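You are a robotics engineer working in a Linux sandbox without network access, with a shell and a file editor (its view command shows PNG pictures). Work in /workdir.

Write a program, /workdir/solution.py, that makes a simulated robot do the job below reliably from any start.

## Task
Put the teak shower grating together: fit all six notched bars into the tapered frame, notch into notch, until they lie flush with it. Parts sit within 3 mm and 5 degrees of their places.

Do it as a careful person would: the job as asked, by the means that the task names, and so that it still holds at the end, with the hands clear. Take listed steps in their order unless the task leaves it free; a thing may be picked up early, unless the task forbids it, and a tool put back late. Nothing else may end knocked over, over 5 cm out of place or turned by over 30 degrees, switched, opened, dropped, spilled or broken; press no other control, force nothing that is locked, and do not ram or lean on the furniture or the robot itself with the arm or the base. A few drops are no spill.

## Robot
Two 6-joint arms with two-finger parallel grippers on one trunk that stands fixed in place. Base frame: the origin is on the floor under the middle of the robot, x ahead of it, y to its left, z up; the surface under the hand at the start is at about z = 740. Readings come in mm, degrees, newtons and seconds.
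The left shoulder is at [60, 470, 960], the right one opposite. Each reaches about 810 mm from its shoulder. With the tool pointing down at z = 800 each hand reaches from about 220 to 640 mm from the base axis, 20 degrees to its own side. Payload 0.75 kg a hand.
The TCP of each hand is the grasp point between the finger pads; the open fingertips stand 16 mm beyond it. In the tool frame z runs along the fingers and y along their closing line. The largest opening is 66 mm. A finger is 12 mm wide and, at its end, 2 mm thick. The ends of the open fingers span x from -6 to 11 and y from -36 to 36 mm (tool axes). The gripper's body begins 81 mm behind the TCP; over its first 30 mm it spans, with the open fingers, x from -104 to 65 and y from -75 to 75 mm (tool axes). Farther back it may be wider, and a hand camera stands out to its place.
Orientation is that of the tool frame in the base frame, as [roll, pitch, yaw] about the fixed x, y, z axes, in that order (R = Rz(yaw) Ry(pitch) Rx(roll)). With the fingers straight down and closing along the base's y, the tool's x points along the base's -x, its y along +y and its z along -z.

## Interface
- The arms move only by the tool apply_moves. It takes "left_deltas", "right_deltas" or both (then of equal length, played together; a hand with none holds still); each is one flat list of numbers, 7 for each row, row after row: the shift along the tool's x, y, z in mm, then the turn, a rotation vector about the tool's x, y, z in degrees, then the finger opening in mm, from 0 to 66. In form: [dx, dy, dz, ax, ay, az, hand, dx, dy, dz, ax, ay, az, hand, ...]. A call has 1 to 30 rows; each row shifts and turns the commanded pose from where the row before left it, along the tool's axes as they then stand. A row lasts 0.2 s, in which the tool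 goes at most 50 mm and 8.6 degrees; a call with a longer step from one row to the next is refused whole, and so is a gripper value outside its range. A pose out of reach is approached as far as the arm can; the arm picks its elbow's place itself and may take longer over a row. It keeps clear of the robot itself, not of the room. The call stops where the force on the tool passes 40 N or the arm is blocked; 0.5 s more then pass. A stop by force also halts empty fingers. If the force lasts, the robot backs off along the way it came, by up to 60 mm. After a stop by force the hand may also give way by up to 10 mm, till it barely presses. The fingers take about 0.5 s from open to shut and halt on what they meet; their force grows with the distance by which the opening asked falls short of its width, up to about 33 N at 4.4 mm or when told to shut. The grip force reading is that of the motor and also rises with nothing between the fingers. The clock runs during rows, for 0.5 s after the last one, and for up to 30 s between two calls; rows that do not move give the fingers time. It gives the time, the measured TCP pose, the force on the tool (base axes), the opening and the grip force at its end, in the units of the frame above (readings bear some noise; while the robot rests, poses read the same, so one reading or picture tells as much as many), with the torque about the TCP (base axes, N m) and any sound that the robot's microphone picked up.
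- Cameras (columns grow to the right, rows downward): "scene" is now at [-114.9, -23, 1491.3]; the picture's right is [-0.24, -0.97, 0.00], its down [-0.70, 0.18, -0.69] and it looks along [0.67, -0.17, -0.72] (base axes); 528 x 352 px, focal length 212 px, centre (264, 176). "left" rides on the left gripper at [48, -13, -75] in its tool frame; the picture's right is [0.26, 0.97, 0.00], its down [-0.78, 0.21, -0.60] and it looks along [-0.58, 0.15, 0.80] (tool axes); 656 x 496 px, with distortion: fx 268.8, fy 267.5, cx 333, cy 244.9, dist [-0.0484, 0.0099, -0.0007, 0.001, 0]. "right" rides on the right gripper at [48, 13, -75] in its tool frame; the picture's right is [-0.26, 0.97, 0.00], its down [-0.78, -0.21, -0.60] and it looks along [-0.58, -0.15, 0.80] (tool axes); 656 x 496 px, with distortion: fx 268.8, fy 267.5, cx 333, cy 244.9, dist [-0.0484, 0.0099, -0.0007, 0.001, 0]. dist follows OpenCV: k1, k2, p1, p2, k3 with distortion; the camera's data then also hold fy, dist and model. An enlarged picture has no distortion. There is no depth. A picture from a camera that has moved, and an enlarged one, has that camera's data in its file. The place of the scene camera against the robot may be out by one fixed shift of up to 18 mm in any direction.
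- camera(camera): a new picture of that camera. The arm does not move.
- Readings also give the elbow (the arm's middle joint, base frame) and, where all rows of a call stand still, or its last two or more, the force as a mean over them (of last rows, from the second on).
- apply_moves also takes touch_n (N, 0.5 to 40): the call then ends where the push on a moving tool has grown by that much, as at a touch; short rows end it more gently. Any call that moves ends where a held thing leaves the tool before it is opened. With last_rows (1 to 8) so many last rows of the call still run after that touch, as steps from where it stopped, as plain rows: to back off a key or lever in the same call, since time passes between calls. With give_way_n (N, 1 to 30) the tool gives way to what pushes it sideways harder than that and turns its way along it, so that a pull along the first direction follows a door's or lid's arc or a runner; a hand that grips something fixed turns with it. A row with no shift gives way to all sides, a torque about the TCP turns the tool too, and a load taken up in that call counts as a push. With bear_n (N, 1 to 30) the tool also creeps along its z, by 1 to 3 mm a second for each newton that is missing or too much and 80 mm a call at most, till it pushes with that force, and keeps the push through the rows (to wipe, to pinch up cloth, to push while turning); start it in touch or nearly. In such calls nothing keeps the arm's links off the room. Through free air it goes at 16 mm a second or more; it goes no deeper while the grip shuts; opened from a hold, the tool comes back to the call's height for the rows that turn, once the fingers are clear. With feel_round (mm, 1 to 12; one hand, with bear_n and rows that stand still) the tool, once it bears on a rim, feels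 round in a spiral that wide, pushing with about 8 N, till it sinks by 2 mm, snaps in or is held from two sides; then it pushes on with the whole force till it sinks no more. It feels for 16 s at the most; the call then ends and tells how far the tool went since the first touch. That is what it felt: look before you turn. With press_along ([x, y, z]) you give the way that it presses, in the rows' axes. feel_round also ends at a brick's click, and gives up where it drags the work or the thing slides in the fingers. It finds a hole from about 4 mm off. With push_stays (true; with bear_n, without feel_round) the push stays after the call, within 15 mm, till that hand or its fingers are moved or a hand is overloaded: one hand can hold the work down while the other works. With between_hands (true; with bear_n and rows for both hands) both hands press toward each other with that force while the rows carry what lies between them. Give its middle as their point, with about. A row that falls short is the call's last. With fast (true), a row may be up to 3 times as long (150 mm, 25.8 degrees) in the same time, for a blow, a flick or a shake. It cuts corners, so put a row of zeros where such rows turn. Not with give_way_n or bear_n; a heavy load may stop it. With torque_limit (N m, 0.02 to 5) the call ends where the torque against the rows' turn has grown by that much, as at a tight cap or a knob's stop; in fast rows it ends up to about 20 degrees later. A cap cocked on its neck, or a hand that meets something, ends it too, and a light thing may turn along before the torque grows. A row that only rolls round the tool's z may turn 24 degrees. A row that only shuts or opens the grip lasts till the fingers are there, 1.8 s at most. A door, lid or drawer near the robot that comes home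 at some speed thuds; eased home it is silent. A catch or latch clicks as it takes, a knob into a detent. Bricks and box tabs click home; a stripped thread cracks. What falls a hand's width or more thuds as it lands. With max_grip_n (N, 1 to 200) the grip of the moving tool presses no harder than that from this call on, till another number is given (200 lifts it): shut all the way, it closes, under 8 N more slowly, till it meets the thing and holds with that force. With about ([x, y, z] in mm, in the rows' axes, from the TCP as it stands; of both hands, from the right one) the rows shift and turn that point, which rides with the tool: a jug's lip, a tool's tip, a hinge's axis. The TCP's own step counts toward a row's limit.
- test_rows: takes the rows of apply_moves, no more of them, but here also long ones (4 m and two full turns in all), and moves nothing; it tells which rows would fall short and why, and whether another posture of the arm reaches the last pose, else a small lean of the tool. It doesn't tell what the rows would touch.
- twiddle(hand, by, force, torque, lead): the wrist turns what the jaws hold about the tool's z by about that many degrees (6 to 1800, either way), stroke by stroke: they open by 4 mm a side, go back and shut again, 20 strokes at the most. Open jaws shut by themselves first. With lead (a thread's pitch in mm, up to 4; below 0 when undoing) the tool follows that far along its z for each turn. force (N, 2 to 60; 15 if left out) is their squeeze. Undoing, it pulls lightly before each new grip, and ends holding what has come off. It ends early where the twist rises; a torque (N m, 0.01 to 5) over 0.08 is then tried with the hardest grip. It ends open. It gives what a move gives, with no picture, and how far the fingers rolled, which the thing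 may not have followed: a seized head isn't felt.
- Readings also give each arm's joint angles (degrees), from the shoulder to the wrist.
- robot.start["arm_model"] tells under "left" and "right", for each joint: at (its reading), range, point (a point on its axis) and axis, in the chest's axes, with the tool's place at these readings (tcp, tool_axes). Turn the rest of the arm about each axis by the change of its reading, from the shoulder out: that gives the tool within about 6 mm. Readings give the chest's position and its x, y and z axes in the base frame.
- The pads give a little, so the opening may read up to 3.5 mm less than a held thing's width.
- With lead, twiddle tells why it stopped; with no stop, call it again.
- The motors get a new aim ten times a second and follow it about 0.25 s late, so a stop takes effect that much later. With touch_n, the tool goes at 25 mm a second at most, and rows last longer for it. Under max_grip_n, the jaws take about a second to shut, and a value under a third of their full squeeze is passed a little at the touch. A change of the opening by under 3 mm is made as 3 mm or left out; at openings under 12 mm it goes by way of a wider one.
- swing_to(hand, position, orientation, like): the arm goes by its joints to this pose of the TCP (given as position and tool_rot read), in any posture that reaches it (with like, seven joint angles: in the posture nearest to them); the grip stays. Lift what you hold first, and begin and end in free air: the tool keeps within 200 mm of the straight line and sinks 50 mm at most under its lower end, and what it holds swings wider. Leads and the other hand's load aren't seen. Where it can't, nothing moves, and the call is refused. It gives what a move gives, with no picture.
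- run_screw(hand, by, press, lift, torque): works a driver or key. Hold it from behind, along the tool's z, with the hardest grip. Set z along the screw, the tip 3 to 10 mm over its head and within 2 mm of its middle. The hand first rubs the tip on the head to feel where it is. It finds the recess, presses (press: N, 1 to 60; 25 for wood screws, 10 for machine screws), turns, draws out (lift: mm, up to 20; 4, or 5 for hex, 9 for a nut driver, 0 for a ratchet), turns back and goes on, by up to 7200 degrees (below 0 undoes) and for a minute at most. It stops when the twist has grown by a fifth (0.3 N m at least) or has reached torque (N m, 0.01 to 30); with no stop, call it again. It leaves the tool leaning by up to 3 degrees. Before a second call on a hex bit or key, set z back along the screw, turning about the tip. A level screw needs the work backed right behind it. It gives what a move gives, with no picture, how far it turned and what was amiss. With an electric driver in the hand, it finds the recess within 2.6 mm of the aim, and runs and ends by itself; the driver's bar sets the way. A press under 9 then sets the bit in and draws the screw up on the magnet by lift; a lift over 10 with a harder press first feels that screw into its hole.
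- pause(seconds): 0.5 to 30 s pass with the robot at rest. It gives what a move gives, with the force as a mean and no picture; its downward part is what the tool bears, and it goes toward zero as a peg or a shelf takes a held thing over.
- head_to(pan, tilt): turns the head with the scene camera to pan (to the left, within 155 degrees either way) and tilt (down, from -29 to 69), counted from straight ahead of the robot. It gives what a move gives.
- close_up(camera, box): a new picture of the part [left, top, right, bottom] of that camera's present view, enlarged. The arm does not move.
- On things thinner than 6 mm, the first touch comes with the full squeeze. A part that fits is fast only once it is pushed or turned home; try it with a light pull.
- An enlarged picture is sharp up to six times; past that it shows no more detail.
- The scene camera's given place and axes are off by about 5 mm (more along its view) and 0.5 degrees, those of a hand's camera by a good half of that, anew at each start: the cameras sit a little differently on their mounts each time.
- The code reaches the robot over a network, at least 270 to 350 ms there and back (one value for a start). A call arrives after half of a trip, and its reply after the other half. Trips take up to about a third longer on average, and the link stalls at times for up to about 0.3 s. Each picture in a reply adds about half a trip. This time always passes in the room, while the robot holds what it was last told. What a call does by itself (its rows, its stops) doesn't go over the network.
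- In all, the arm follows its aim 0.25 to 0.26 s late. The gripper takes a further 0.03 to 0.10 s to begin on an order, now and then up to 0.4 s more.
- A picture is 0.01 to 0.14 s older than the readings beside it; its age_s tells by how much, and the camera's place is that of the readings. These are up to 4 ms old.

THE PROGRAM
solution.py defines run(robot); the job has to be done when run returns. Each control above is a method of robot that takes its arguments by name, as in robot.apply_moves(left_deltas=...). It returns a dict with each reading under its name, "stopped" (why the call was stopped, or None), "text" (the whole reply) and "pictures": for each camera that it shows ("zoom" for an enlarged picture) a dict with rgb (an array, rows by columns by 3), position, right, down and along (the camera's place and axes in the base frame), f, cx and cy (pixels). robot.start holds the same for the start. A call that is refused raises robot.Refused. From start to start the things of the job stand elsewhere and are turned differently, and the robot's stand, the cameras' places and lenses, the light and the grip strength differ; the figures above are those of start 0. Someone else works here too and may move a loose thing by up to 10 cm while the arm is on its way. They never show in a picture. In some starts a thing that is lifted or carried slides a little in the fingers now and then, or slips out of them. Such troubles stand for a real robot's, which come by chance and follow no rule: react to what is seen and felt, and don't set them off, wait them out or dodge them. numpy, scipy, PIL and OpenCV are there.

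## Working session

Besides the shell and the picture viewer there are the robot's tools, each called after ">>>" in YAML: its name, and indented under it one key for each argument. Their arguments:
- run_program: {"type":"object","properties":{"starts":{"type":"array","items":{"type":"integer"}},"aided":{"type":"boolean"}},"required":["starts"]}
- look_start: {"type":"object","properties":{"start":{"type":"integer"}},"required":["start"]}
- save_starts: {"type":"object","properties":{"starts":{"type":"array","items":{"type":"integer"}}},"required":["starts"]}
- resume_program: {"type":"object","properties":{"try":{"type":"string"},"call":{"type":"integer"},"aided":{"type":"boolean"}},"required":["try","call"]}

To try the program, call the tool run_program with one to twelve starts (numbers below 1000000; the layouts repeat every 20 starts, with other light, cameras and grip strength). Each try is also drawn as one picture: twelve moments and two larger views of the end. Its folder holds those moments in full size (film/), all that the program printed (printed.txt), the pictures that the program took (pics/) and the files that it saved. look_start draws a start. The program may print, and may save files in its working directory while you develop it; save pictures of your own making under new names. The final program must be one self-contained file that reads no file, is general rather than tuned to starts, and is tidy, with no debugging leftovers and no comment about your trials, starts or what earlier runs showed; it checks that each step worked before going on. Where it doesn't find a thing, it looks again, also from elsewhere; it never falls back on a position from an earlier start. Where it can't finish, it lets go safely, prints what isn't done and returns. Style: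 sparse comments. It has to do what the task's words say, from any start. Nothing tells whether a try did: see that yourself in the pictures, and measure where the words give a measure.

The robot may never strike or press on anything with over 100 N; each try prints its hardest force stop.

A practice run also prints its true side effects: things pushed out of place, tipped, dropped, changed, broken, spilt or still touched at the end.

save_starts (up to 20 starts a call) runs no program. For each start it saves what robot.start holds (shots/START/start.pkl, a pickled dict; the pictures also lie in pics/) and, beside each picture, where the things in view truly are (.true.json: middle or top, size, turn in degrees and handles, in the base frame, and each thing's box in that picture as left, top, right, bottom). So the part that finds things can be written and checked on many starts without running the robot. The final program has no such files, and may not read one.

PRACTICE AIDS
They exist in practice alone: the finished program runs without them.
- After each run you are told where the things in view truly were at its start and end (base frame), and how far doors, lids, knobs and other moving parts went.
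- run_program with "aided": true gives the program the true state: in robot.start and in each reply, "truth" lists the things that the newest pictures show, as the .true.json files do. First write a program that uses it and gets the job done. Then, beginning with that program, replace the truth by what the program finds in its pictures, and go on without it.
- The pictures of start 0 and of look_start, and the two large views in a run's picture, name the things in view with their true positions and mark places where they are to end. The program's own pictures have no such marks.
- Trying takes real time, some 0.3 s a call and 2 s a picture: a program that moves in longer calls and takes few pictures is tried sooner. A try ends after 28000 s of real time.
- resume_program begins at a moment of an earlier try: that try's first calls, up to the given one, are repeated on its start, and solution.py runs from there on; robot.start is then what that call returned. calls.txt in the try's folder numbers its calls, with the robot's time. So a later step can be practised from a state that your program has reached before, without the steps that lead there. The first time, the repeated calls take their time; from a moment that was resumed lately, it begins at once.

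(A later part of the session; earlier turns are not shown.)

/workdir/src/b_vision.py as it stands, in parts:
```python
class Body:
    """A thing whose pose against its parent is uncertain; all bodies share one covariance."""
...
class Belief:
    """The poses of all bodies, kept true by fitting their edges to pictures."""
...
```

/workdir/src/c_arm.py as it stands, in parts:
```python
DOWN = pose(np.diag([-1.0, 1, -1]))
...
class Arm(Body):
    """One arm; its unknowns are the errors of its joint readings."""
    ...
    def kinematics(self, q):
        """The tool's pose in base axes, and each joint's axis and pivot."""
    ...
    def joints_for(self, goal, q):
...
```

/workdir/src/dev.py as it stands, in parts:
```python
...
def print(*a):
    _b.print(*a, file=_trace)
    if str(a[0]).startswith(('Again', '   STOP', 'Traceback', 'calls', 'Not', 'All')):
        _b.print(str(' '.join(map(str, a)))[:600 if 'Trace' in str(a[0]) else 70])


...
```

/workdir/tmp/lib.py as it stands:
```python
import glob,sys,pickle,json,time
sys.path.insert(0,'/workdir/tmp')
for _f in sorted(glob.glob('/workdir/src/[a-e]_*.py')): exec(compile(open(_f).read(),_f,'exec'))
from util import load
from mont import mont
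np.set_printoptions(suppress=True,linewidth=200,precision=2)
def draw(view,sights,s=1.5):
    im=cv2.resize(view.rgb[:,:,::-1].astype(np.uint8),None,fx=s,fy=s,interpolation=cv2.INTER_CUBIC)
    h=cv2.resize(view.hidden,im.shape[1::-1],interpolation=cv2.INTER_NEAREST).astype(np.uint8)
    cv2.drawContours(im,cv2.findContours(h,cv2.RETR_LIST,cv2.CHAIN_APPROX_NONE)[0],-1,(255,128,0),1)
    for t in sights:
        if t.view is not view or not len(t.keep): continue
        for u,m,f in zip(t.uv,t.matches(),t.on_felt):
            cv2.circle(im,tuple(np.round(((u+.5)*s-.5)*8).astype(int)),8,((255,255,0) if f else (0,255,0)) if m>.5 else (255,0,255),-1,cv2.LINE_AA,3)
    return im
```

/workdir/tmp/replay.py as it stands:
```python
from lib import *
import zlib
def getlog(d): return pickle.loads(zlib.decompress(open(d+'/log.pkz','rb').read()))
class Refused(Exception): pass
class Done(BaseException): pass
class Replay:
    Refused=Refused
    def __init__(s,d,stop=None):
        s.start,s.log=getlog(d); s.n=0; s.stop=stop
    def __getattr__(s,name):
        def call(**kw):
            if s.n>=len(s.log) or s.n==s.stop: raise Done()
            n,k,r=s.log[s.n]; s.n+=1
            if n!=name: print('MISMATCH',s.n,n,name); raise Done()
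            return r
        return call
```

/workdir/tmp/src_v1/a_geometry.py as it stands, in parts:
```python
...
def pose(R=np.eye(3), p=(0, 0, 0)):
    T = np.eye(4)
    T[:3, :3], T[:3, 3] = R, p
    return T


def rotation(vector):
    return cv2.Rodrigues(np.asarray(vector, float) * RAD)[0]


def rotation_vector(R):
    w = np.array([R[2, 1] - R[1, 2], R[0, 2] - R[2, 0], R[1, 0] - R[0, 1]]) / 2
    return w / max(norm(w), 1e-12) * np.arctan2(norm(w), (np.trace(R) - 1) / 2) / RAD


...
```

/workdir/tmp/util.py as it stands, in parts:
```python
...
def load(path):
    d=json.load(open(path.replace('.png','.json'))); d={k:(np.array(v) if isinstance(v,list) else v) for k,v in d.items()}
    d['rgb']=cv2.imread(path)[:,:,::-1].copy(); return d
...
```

View /workdir/tmp/m.png

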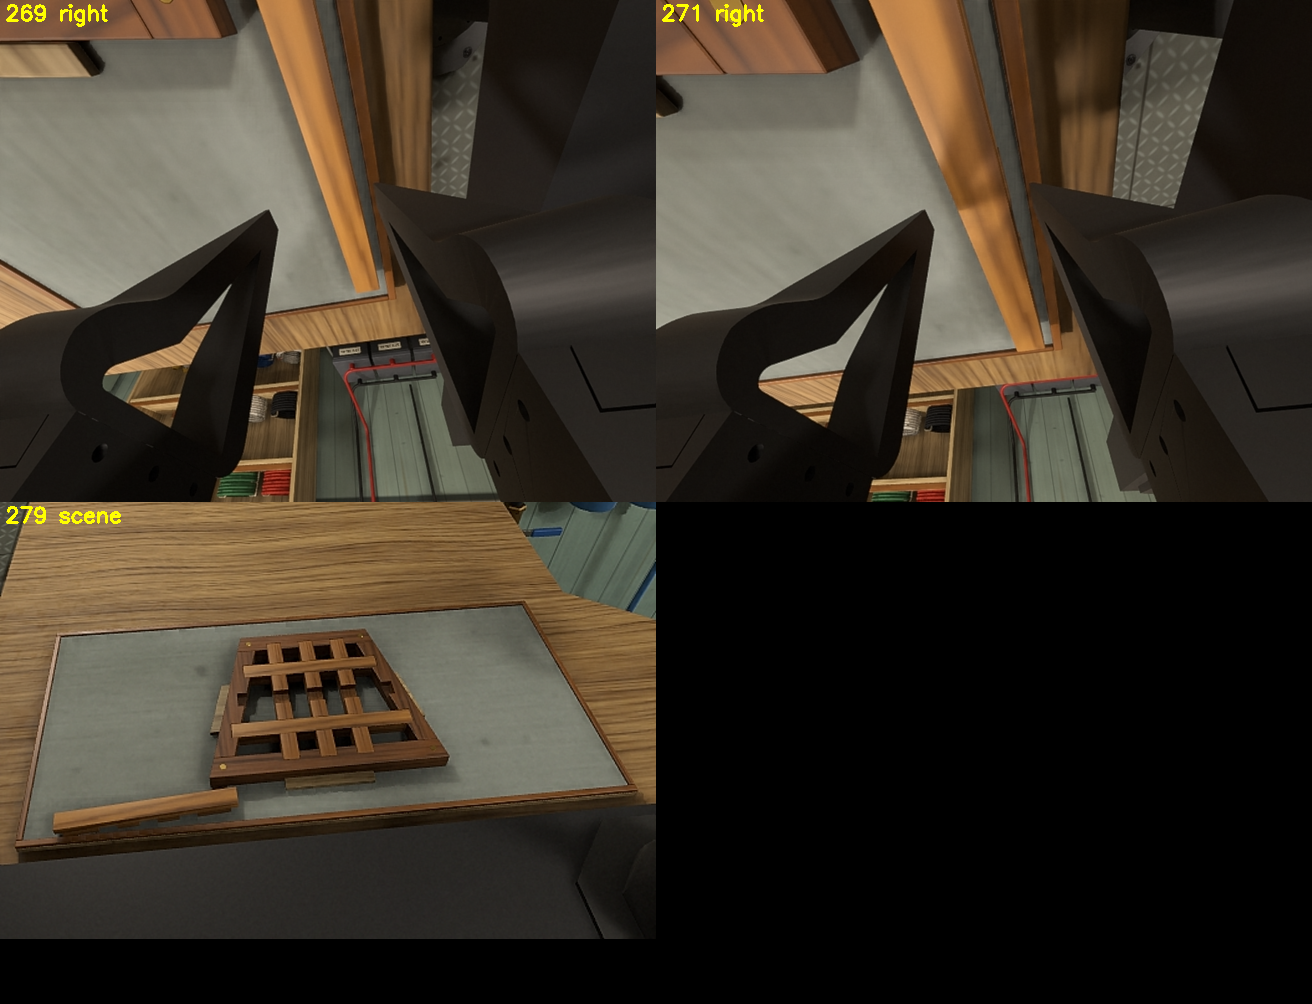

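```bash
cd /workdir/tmp && cat > plot.py <<'E'
import cv2,numpy as np
COL=[(200,0,0),(0,0,220),(0,150,0),(200,0,200),(0,150,200),(150,150,0),(80,80,80),(0,80,150),(255,120,120),(120,200,120)]
def panel(series,title='',w=300,h=260):
    im=np.full((h,w,3),255,np.uint8)
    X=np.concatenate([s[0] for s in series]);Y=np.concatenate([s[1] for s in series])
    x0,x1=X.min(),X.max()+1e-9;y0,y1=np.percentile(Y,[0.3,99.7]);y1+=1e-9
    f=lambda x,y:(int(10+(x-x0)/(x1-x0)*(w-20)),int(h-14-(y-y0)/(y1-y0)*(h-34)))
    cv2.line(im,f(x0,0),f(x1,0),(200,200,200));cv2.line(im,f(0,y0),f(0,y1),(200,200,200))
    for k,(x,y) in enumerate(series):
        for a,b in zip(x,y): cv2.circle(im,f(a,b),1,COL[k%10],-1)
    cv2.putText(im,'%s y %.2f..%.2f'%(title,y0,y1),(2,12),0,.42,(0,0,0),1,cv2.LINE_AA);cv2.putText(im,'x %.1f..%.1f'%(x0,x1),(2,h-3),0,.42,(0,0,0),1,cv2.LINE_AA)
    cv2.rectangle(im,(0,0),(w-1,h-1),(0,0,0)); return im
def save(rows,p='/workdir/tmp/m.png'): cv2.imwrite(p,np.vstack([np.hstack(r) for r in rows]))
E
cat > t11.py <<'E'
import pickle,numpy as np
from plot import *
R=pickle.load(open('a.pk','rb'))+pickle.load(open('b.pk','rb'))
M=[r for r in R if r['fn']=='move' and r['ok'] and r['arm']=='right']
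runs=sorted({r['run'] for r in M})
rows=[[],[],[]]
for j in range(6):
    A,B,C=[],[],[]
    for k,run in enumerate(runs):
        m=[r for r in M if r['run']==run]
        tr=np.array([r['q'][j]-r['cmds'][-2][j] for r in m]); 
        last=np.array([r['aim'][1][j]-r['q0'][j] for r in m])
        sp=np.array([r['cmds'][-3][j]-r['cmds'][-4][j] if len(r['cmds'])>3 else r['cmds'][-3][j]-r['c0'][j] for r in m])
        q=np.array([r['q'][j] for r in m]); err=np.array([r['q'][j]-r['aim'][1][j] for r in m])
        A.append((np.arcsinh(last*2),tr)); C.append((np.arcsinh(last*2),err))
        if k==0: B+= [(q[last>0],tr[last>0]),(q[last<0],tr[last<0])]
    rows[0].append(panel(A,'j%d trail/move'%j)); rows[1].append(panel(B,'trail/q')); rows[2].append(panel(C,'err/move'))
save(rows)
E
python3 t11.py
```

```text
(no output)
```

View /workdir/tmp/m.png

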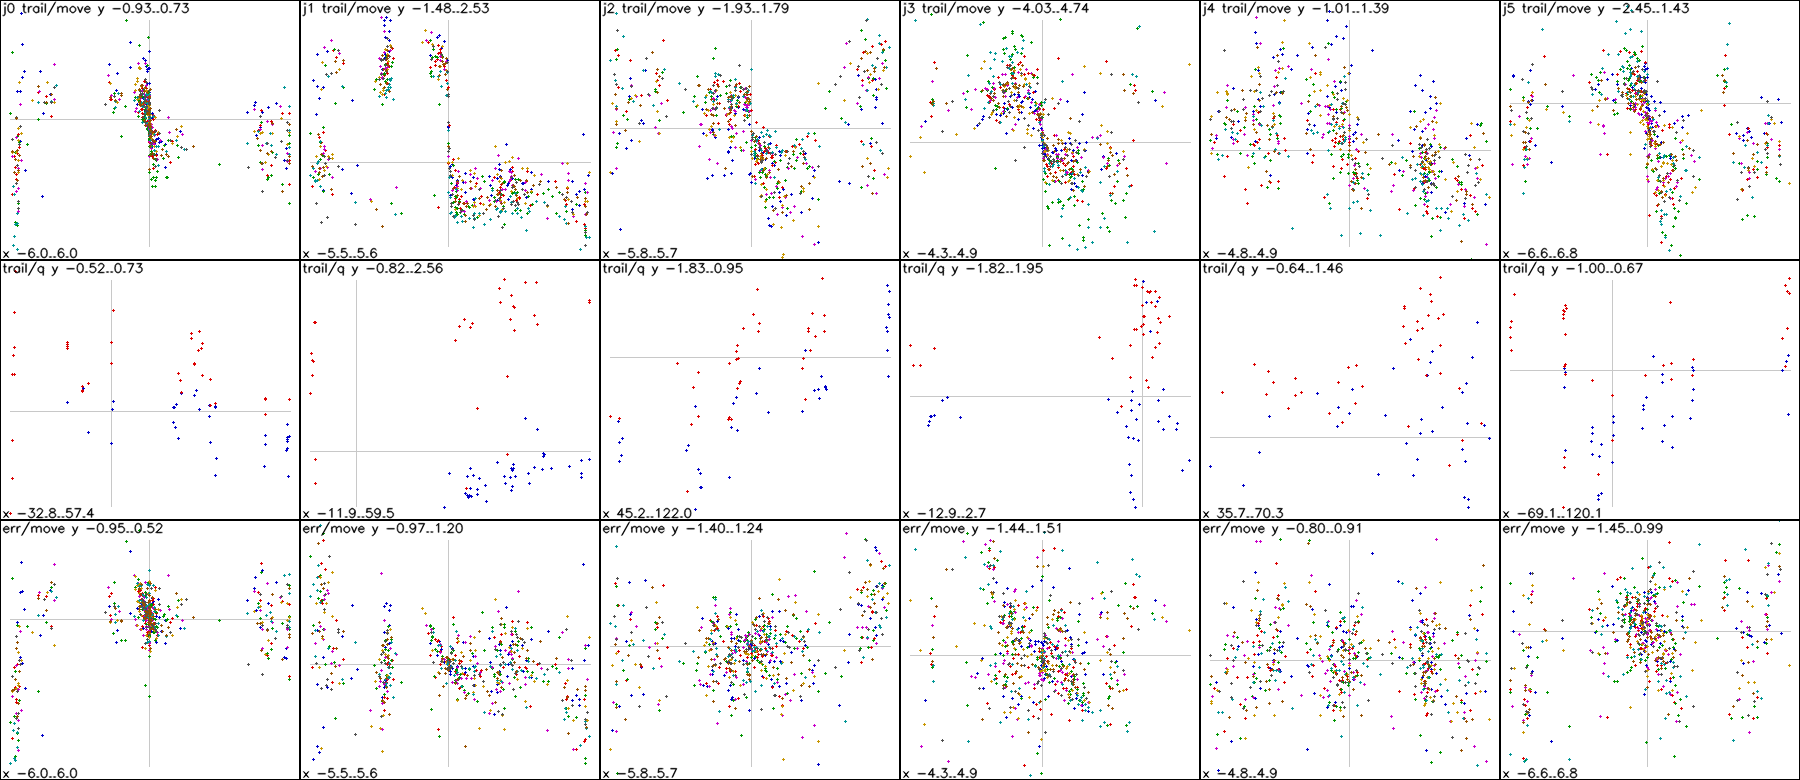

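```bash
cd /workdir/tmp && cat > t12.py <<'E'
from replay import *
from plot import *
from scipy.optimize import least_squares
R=pickle.load(open('a.pk','rb'))+pickle.load(open('b.pk','rb'))
runs=sorted({r['run'] for r in R})
class Rb: pass
rows=[[[] for j in range(6)] for i in range(2)]
for run in runs:
    rb=Rb(); rb.start,_=getlog(run); b=Belief(); arm=Arm(b,rb,'right',Body(b,np.eye(4),[1]*6))
    m=[r for r in R if r['run']==run and r['fn']=='move' and r['ok'] and r['arm']=='right']
    T0=arm.kinematics(arm.q)[0]
    S=np.array([np.where(abs(r['aim'][1]-r['q0'])>0.3,np.where(r['aim'][2]==r['lag'][0],1,np.where(r['aim'][2]==r['lag'][1],-1,0)),0) for r in m])
    Q=np.array([r['q'] for r in m]); C=np.array([r['cmds'][-2] for r in m])
    # linear effect of E on the commanded joints
    D=[]
    for c in C:
        T=arm.kinematics(c)[0]
        D.append([arm.joints_for(T0@pose(rotation(e[3:]),e[:3])@inv(T0)@T,c)-c for e in np.eye(6)*0.5])
    D=np.array(D)*2
    def res(e,full=False):
        tr=Q-C-np.einsum('nkj,k->nj',D,e); out=[];ab=[]
        for j in range(6):
            for s in (1,-1):
                k=S[:,j]==s; out.append(tr[k,j]-tr[k,j].mean()); ab.append(tr[k,j].mean())
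        return (tr,np.array(ab),np.array([np.r_[out[2*j],out[2*j+1]].std() for j in range(6)])) if full else np.concatenate(out)
    e=least_squares(res,np.zeros(6),loss='soft_l1',f_scale=.2).x
    tr,ab,sd=res(e,True)
    print(run[-6:],'E',e,'ori0',rotation_vector(T0[:3,:3].T@DOWN[:3,:3]),'sd before',res(e*0,True)[2],'after',sd); print('    ',ab)
    for j in range(6):
        k=S[:,j]!=0
        rows[0][j].append((np.arcsinh(2*np.array([r['aim'][1][j]-r['q0'][j] for r in m]))[k],tr[k,j]))
        if run==runs[1]: rows[1][j]+=[(Q[S[:,j]==s,j],tr[S[:,j]==s,j]) for s in (1,-1)]
save([[panel(s,'j%d'%j) for j,s in enumerate(r)] for r in rows])
E
python3 t12.py
```

```text
start0 E [-74.67 -86.36  -4.91  -0.59  -0.55  16.89] ori0 [-0.4 -0.4  0.1] sd before [0.27 0.35 0.53 0.5  0.4  0.36] after [0.24 0.32 0.39 0.35 0.33 0.32]
     [16.61 16.99 -0.03  2.29 -0.16  0.46 -0.64  0.85 -0.06  0.49 -0.49  0.08]
start1 E [-41.17 -24.51  -5.75  -0.9   -0.61   6.31] ori0 [-0.7 -0.3  0. ] sd before [0.23 0.35 0.35 0.7  0.25 0.54] after [0.15 0.26 0.3  0.61 0.22 0.33]
     [ 6.22  6.53 -0.06  2.33 -0.1   0.93 -1.15  1.36 -0.13  0.31 -0.64  0.44]
start2 E [138.12  76.12  -7.21  -0.61  -1.   -20.35] ori0 [-0.7 -0.3 -0.1] sd before [0.35 0.35 0.41 1.09 0.33 0.5 ] after [0.29 0.28 0.38 1.07 0.29 0.29]
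     [-20.63 -20.16   0.07   2.39  -0.46   0.72  -1.8    2.25  -0.18   0.38  -1.07   0.28]
start3 E [49.58 27.97 -6.98 -0.84 -0.6  -7.51] ori0 [-0.5 -0.3  0.1] sd before [0.26 0.3  0.44 0.5  0.33 0.45] after [0.16 0.25 0.34 0.35 0.27 0.28]
     [-7.7  -7.45  0.13  2.6  -0.47  0.47 -0.81  1.08 -0.18  0.45 -0.5   0.01]
start5 E [ 70.71  39.37  -6.48  -0.83  -0.87 -10.89] ori0 [-0.7 -0.3  0. ] sd before [0.18 0.35 0.45 0.75 0.27 0.39] after [0.13 0.27 0.28 0.57 0.22 0.26]
     [-10.95 -10.63  -0.02   2.29  -0.38   0.63  -0.6    1.19   0.13   0.68  -0.54   0.13]
start7 E [-43.32 -27.62 -11.58  -1.1   -1.17   5.46] ori0 [-0.8 -0.4  0. ] sd before [0.36 0.36 0.37 1.06 0.25 0.72] after [0.14 0.23 0.3  0.99 0.2  0.41]
     [ 5.38  5.59  0.02  2.43  0.08  0.99 -1.75  2.03 -0.19  0.5  -0.85  0.54]
start8 E [-30.46 -19.27  -5.75  -0.74  -0.64   5.08] ori0 [-0.5 -0.1  0.1] sd before [0.23 0.31 0.35 0.63 0.22 0.46] after [0.16 0.26 0.33 0.49 0.21 0.26]
     [ 4.91  5.27 -0.2   2.44 -0.24  0.94 -0.71  1.02 -0.1   0.6  -0.62  0.41]
start9 E [-48.77 -27.83  -5.93  -0.85  -0.42   7.41] ori0 [-0.5 -0.3  0.1] sd before [0.2  0.3  0.37 0.5  0.28 0.34] after [0.12 0.23 0.23 0.45 0.19 0.22]
     [ 7.11  7.47 -0.16  2.17 -0.24  0.92 -1.05  1.29 -0.13  0.47 -0.69  0.18]
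```

View /workdir/tmp/m.png

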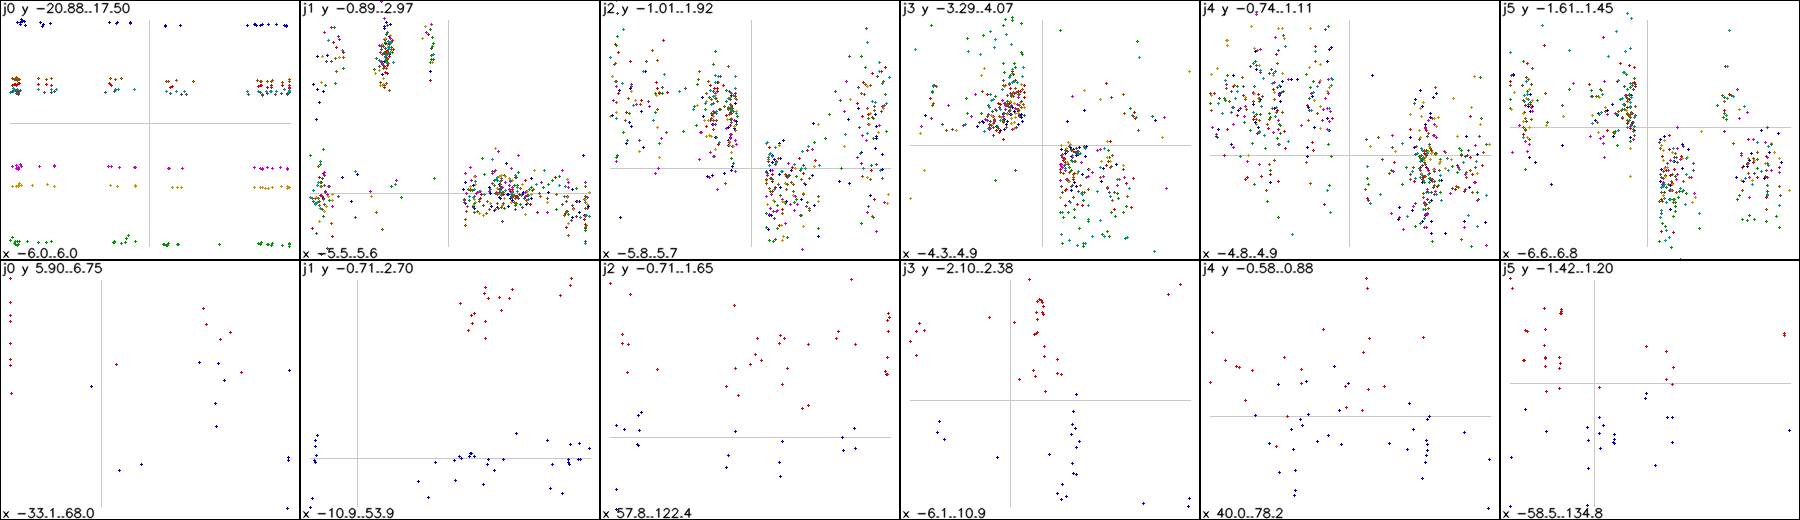

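```bash
cd /workdir/tmp && python3 - <<'E'
import pickle,numpy as np
np.set_printoptions(suppress=True,linewidth=200,precision=2)
R=pickle.load(open('a.pk','rb'))
m=[r for r in R if r['run'].endswith('2') and r['arm']=='right']
j=3
for r in m[:16]+m[150:172]:
    print('%-6s %-9s n%2d q0 %6.2f want %6.2f got %6.2f | cmds-q0'%(r['fn'][:6],r['caller'][:9],len(r['cmds']),r['q0'][j],r['aim'][1][j]-r['q0'][j] if r['aim'] else 0,r['q'][j]-r['q0'][j]),(np.r_[r['c0'][j],r['cmds'][:,j]]-r['q0'][j])[-5:],r['lag'][:,j])
E
```

```text
move   park      n16 q0  -0.04 want   0.01 got   1.05 | cmds-q0 [0.01 0.06 0.11 0.11 0.  ] [-0.1   0.12]
move   pick      n 8 q0   1.00 want  -1.02 got   0.22 | cmds-q0 [-0.58 -0.85 -1.14 -1.14 -1.03] [-0.1   0.12]
move   pick      n 6 q0   1.25 want  -2.84 got  -1.25 | cmds-q0 [-1.63 -2.37 -3.21 -3.21 -2.98] [-0.1   0.37]
move   settle    n 3 q0   0.06 want  -1.78 got  -0.44 | cmds-q0 [-1.78 -2.4  -2.4  -2.04] [-0.1   0.62]
move   pick      n 5 q0  -0.38 want  -1.36 got   0.04 | cmds-q0 [-1.29 -1.74 -2.23 -2.23 -1.74] [-0.1   0.87]
move   settle    n 3 q0  -0.34 want  -1.40 got  -0.17 | cmds-q0 [-1.78 -2.52 -2.52 -1.91] [-0.1   1.12]
move   settle    n 3 q0  -0.51 want  -1.22 got  -0.46 | cmds-q0 [-1.73 -2.59 -2.59 -1.86] [-0.1   1.37]
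set_op pick      n 5 q0  -0.97 want   0.00 got   0.47 | cmds-q0 [-1.4 -1.4 -1.4 -1.4 -1.4] [-0.1   1.62]
move   carry     n13 q0  -0.51 want  -1.07 got  -1.43 | cmds-q0 [-2.55 -2.62 -2.69 -2.69 -1.83] [-0.1   1.62]
move   insert    n 4 q0  -1.81 want  -0.79 got  -1.07 | cmds-q0 [-0.53 -1.86 -2.24 -2.24 -1.47] [-0.1   1.44]
press  slide     n 7 q0  -2.87 want   0.26 got   0.72 | cmds-q0 [0.26 0.31 0.36 0.36 0.36] [-0.1  1.3]
press  slide     n 8 q0  -2.15 want  -0.48 got  -0.05 | cmds-q0 [-0.84 -0.91 -0.97 -0.97 -0.97] [-0.1  1.3]
press  slide     n 5 q0  -2.20 want  -1.89 got  -2.39 | cmds-q0 [-2.38 -2.81 -3.31 -3.31 -3.31] [-0.1  1.3]
press  slide     n10 q0  -4.59 want   0.52 got  -0.06 | cmds-q0 [0.01 0.1  0.18 0.18 0.18] [-0.1  1.3]
press  slide     n 7 q0  -4.65 want   3.56 got   4.24 | cmds-q0 [2.52 3.13 3.76 3.76 3.76] [-0.1  1.3]
press  slide     n 3 q0  -0.42 want  -0.67 got   0.08 | cmds-q0 [-0.48 -0.55 -0.59 -0.59] [-0.1  1.3]
move   settle    n 3 q0   0.83 want  -0.37 got  -0.93 | cmds-q0 [-0.9  -4.38 -4.38 -0.9 ] [-2.95  4.01]
set_op pick      n 5 q0  -0.10 want   0.00 got   0.69 | cmds-q0 [0.03 0.03 0.03 0.03 0.03] [-2.95  3.76]
set_op let_go    n 4 q0   0.59 want  -0.69 got   0.10 | cmds-q0 [-0.66 -0.66 -0.66 -0.66 -0.66] [-2.95  3.76]
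move   let_go    n 5 q0   0.68 want  -0.08 got  -1.35 | cmds-q0 [-3.35 -3.81 -3.84 -3.84 -0.49] [-2.95  3.76]
move   park      n19 q0  -0.67 want  -1.70 got  -0.83 | cmds-q0 [-4.44 -5.29 -5.45 -5.45 -2.1 ] [-2.95  3.76]
move   pick      n19 q0  -1.50 want   2.23 got   1.70 | cmds-q0 [4.26 4.7  5.17 5.17 1.69] [-2.95  4.01]
move   pick      n 5 q0  -0.06 want   0.90 got   0.39 | cmds-q0 [3.48 3.78 4.09 4.09 0.49] [-3.2   4.01]
move   pick      n 5 q0   0.02 want   0.91 got   0.55 | cmds-q0 [3.74 4.05 4.36 4.36 0.63] [-3.45  4.01]
move   settle    n 3 q0   0.58 want   0.36 got   0.24 | cmds-q0 [0.08 3.98 3.98 0.17] [-3.62  4.01]
move   settle    n 3 q0   0.82 want   0.11 got  -0.23 | cmds-q0 [-0.08  3.8   3.8  -0.05] [-3.68  4.01]
set_op pick      n 5 q0   0.59 want   0.00 got   0.01 | cmds-q0 [0.18 0.18 0.18 0.18 0.18] [-3.85  4.01]
move   carry     n14 q0   0.60 want   3.85 got   4.79 | cmds-q0 [6.93 7.33 7.7  7.7  3.77] [-3.85  4.01]
move   insert    n 4 q0   5.10 want   1.80 got   2.62 | cmds-q0 [-0.73  4.52  5.4   5.4   1.59] [-3.6   4.01]
move   settle    n 3 q0   7.71 want  -0.80 got  -0.79 | cmds-q0 [-1.02 -4.81 -4.81 -1.13] [-3.35  4.01]
move   settle    n 3 q0   6.92 want  -0.01 got  -0.08 | cmds-q0 [-0.34 -1.5  -1.5  -0.34] [-3.35  4.01]
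press  slide     n 5 q0   6.84 want   0.21 got   3.74 | cmds-q0 [3.4  3.45 3.52 3.52 3.52] [-3.35  4.01]
press  slide     n 8 q0  10.58 want  -3.60 got  -5.64 | cmds-q0 [-5.43 -6.68 -7.87 -7.87 -7.87] [-3.35  4.01]
press  slide     n 7 q0   4.93 want   0.20 got  -2.18 | cmds-q0 [-3.18 -3.56 -3.95 -3.95 -3.95] [-3.35  4.01]
press  slide     n 8 q0   2.75 want   2.38 got   0.33 | cmds-q0 [-0.76 -1.25 -1.65 -1.65 -1.65] [-3.35  4.01]
press  slide     n10 q0   3.08 want   1.93 got  -1.33 | cmds-q0 [-1.8  -1.82 -1.83 -1.83 -1.83] [-3.35  4.01]
press  slide     n 7 q0   1.75 want   3.48 got   6.41 | cmds-q0 [6.78 6.83 6.88 6.88 6.88] [-3.35  4.01]
press  slide     n 3 q0   8.16 want  -2.93 got   0.07 | cmds-q0 [0.47 0.37 0.3  0.3 ] [-3.35  4.01]
```

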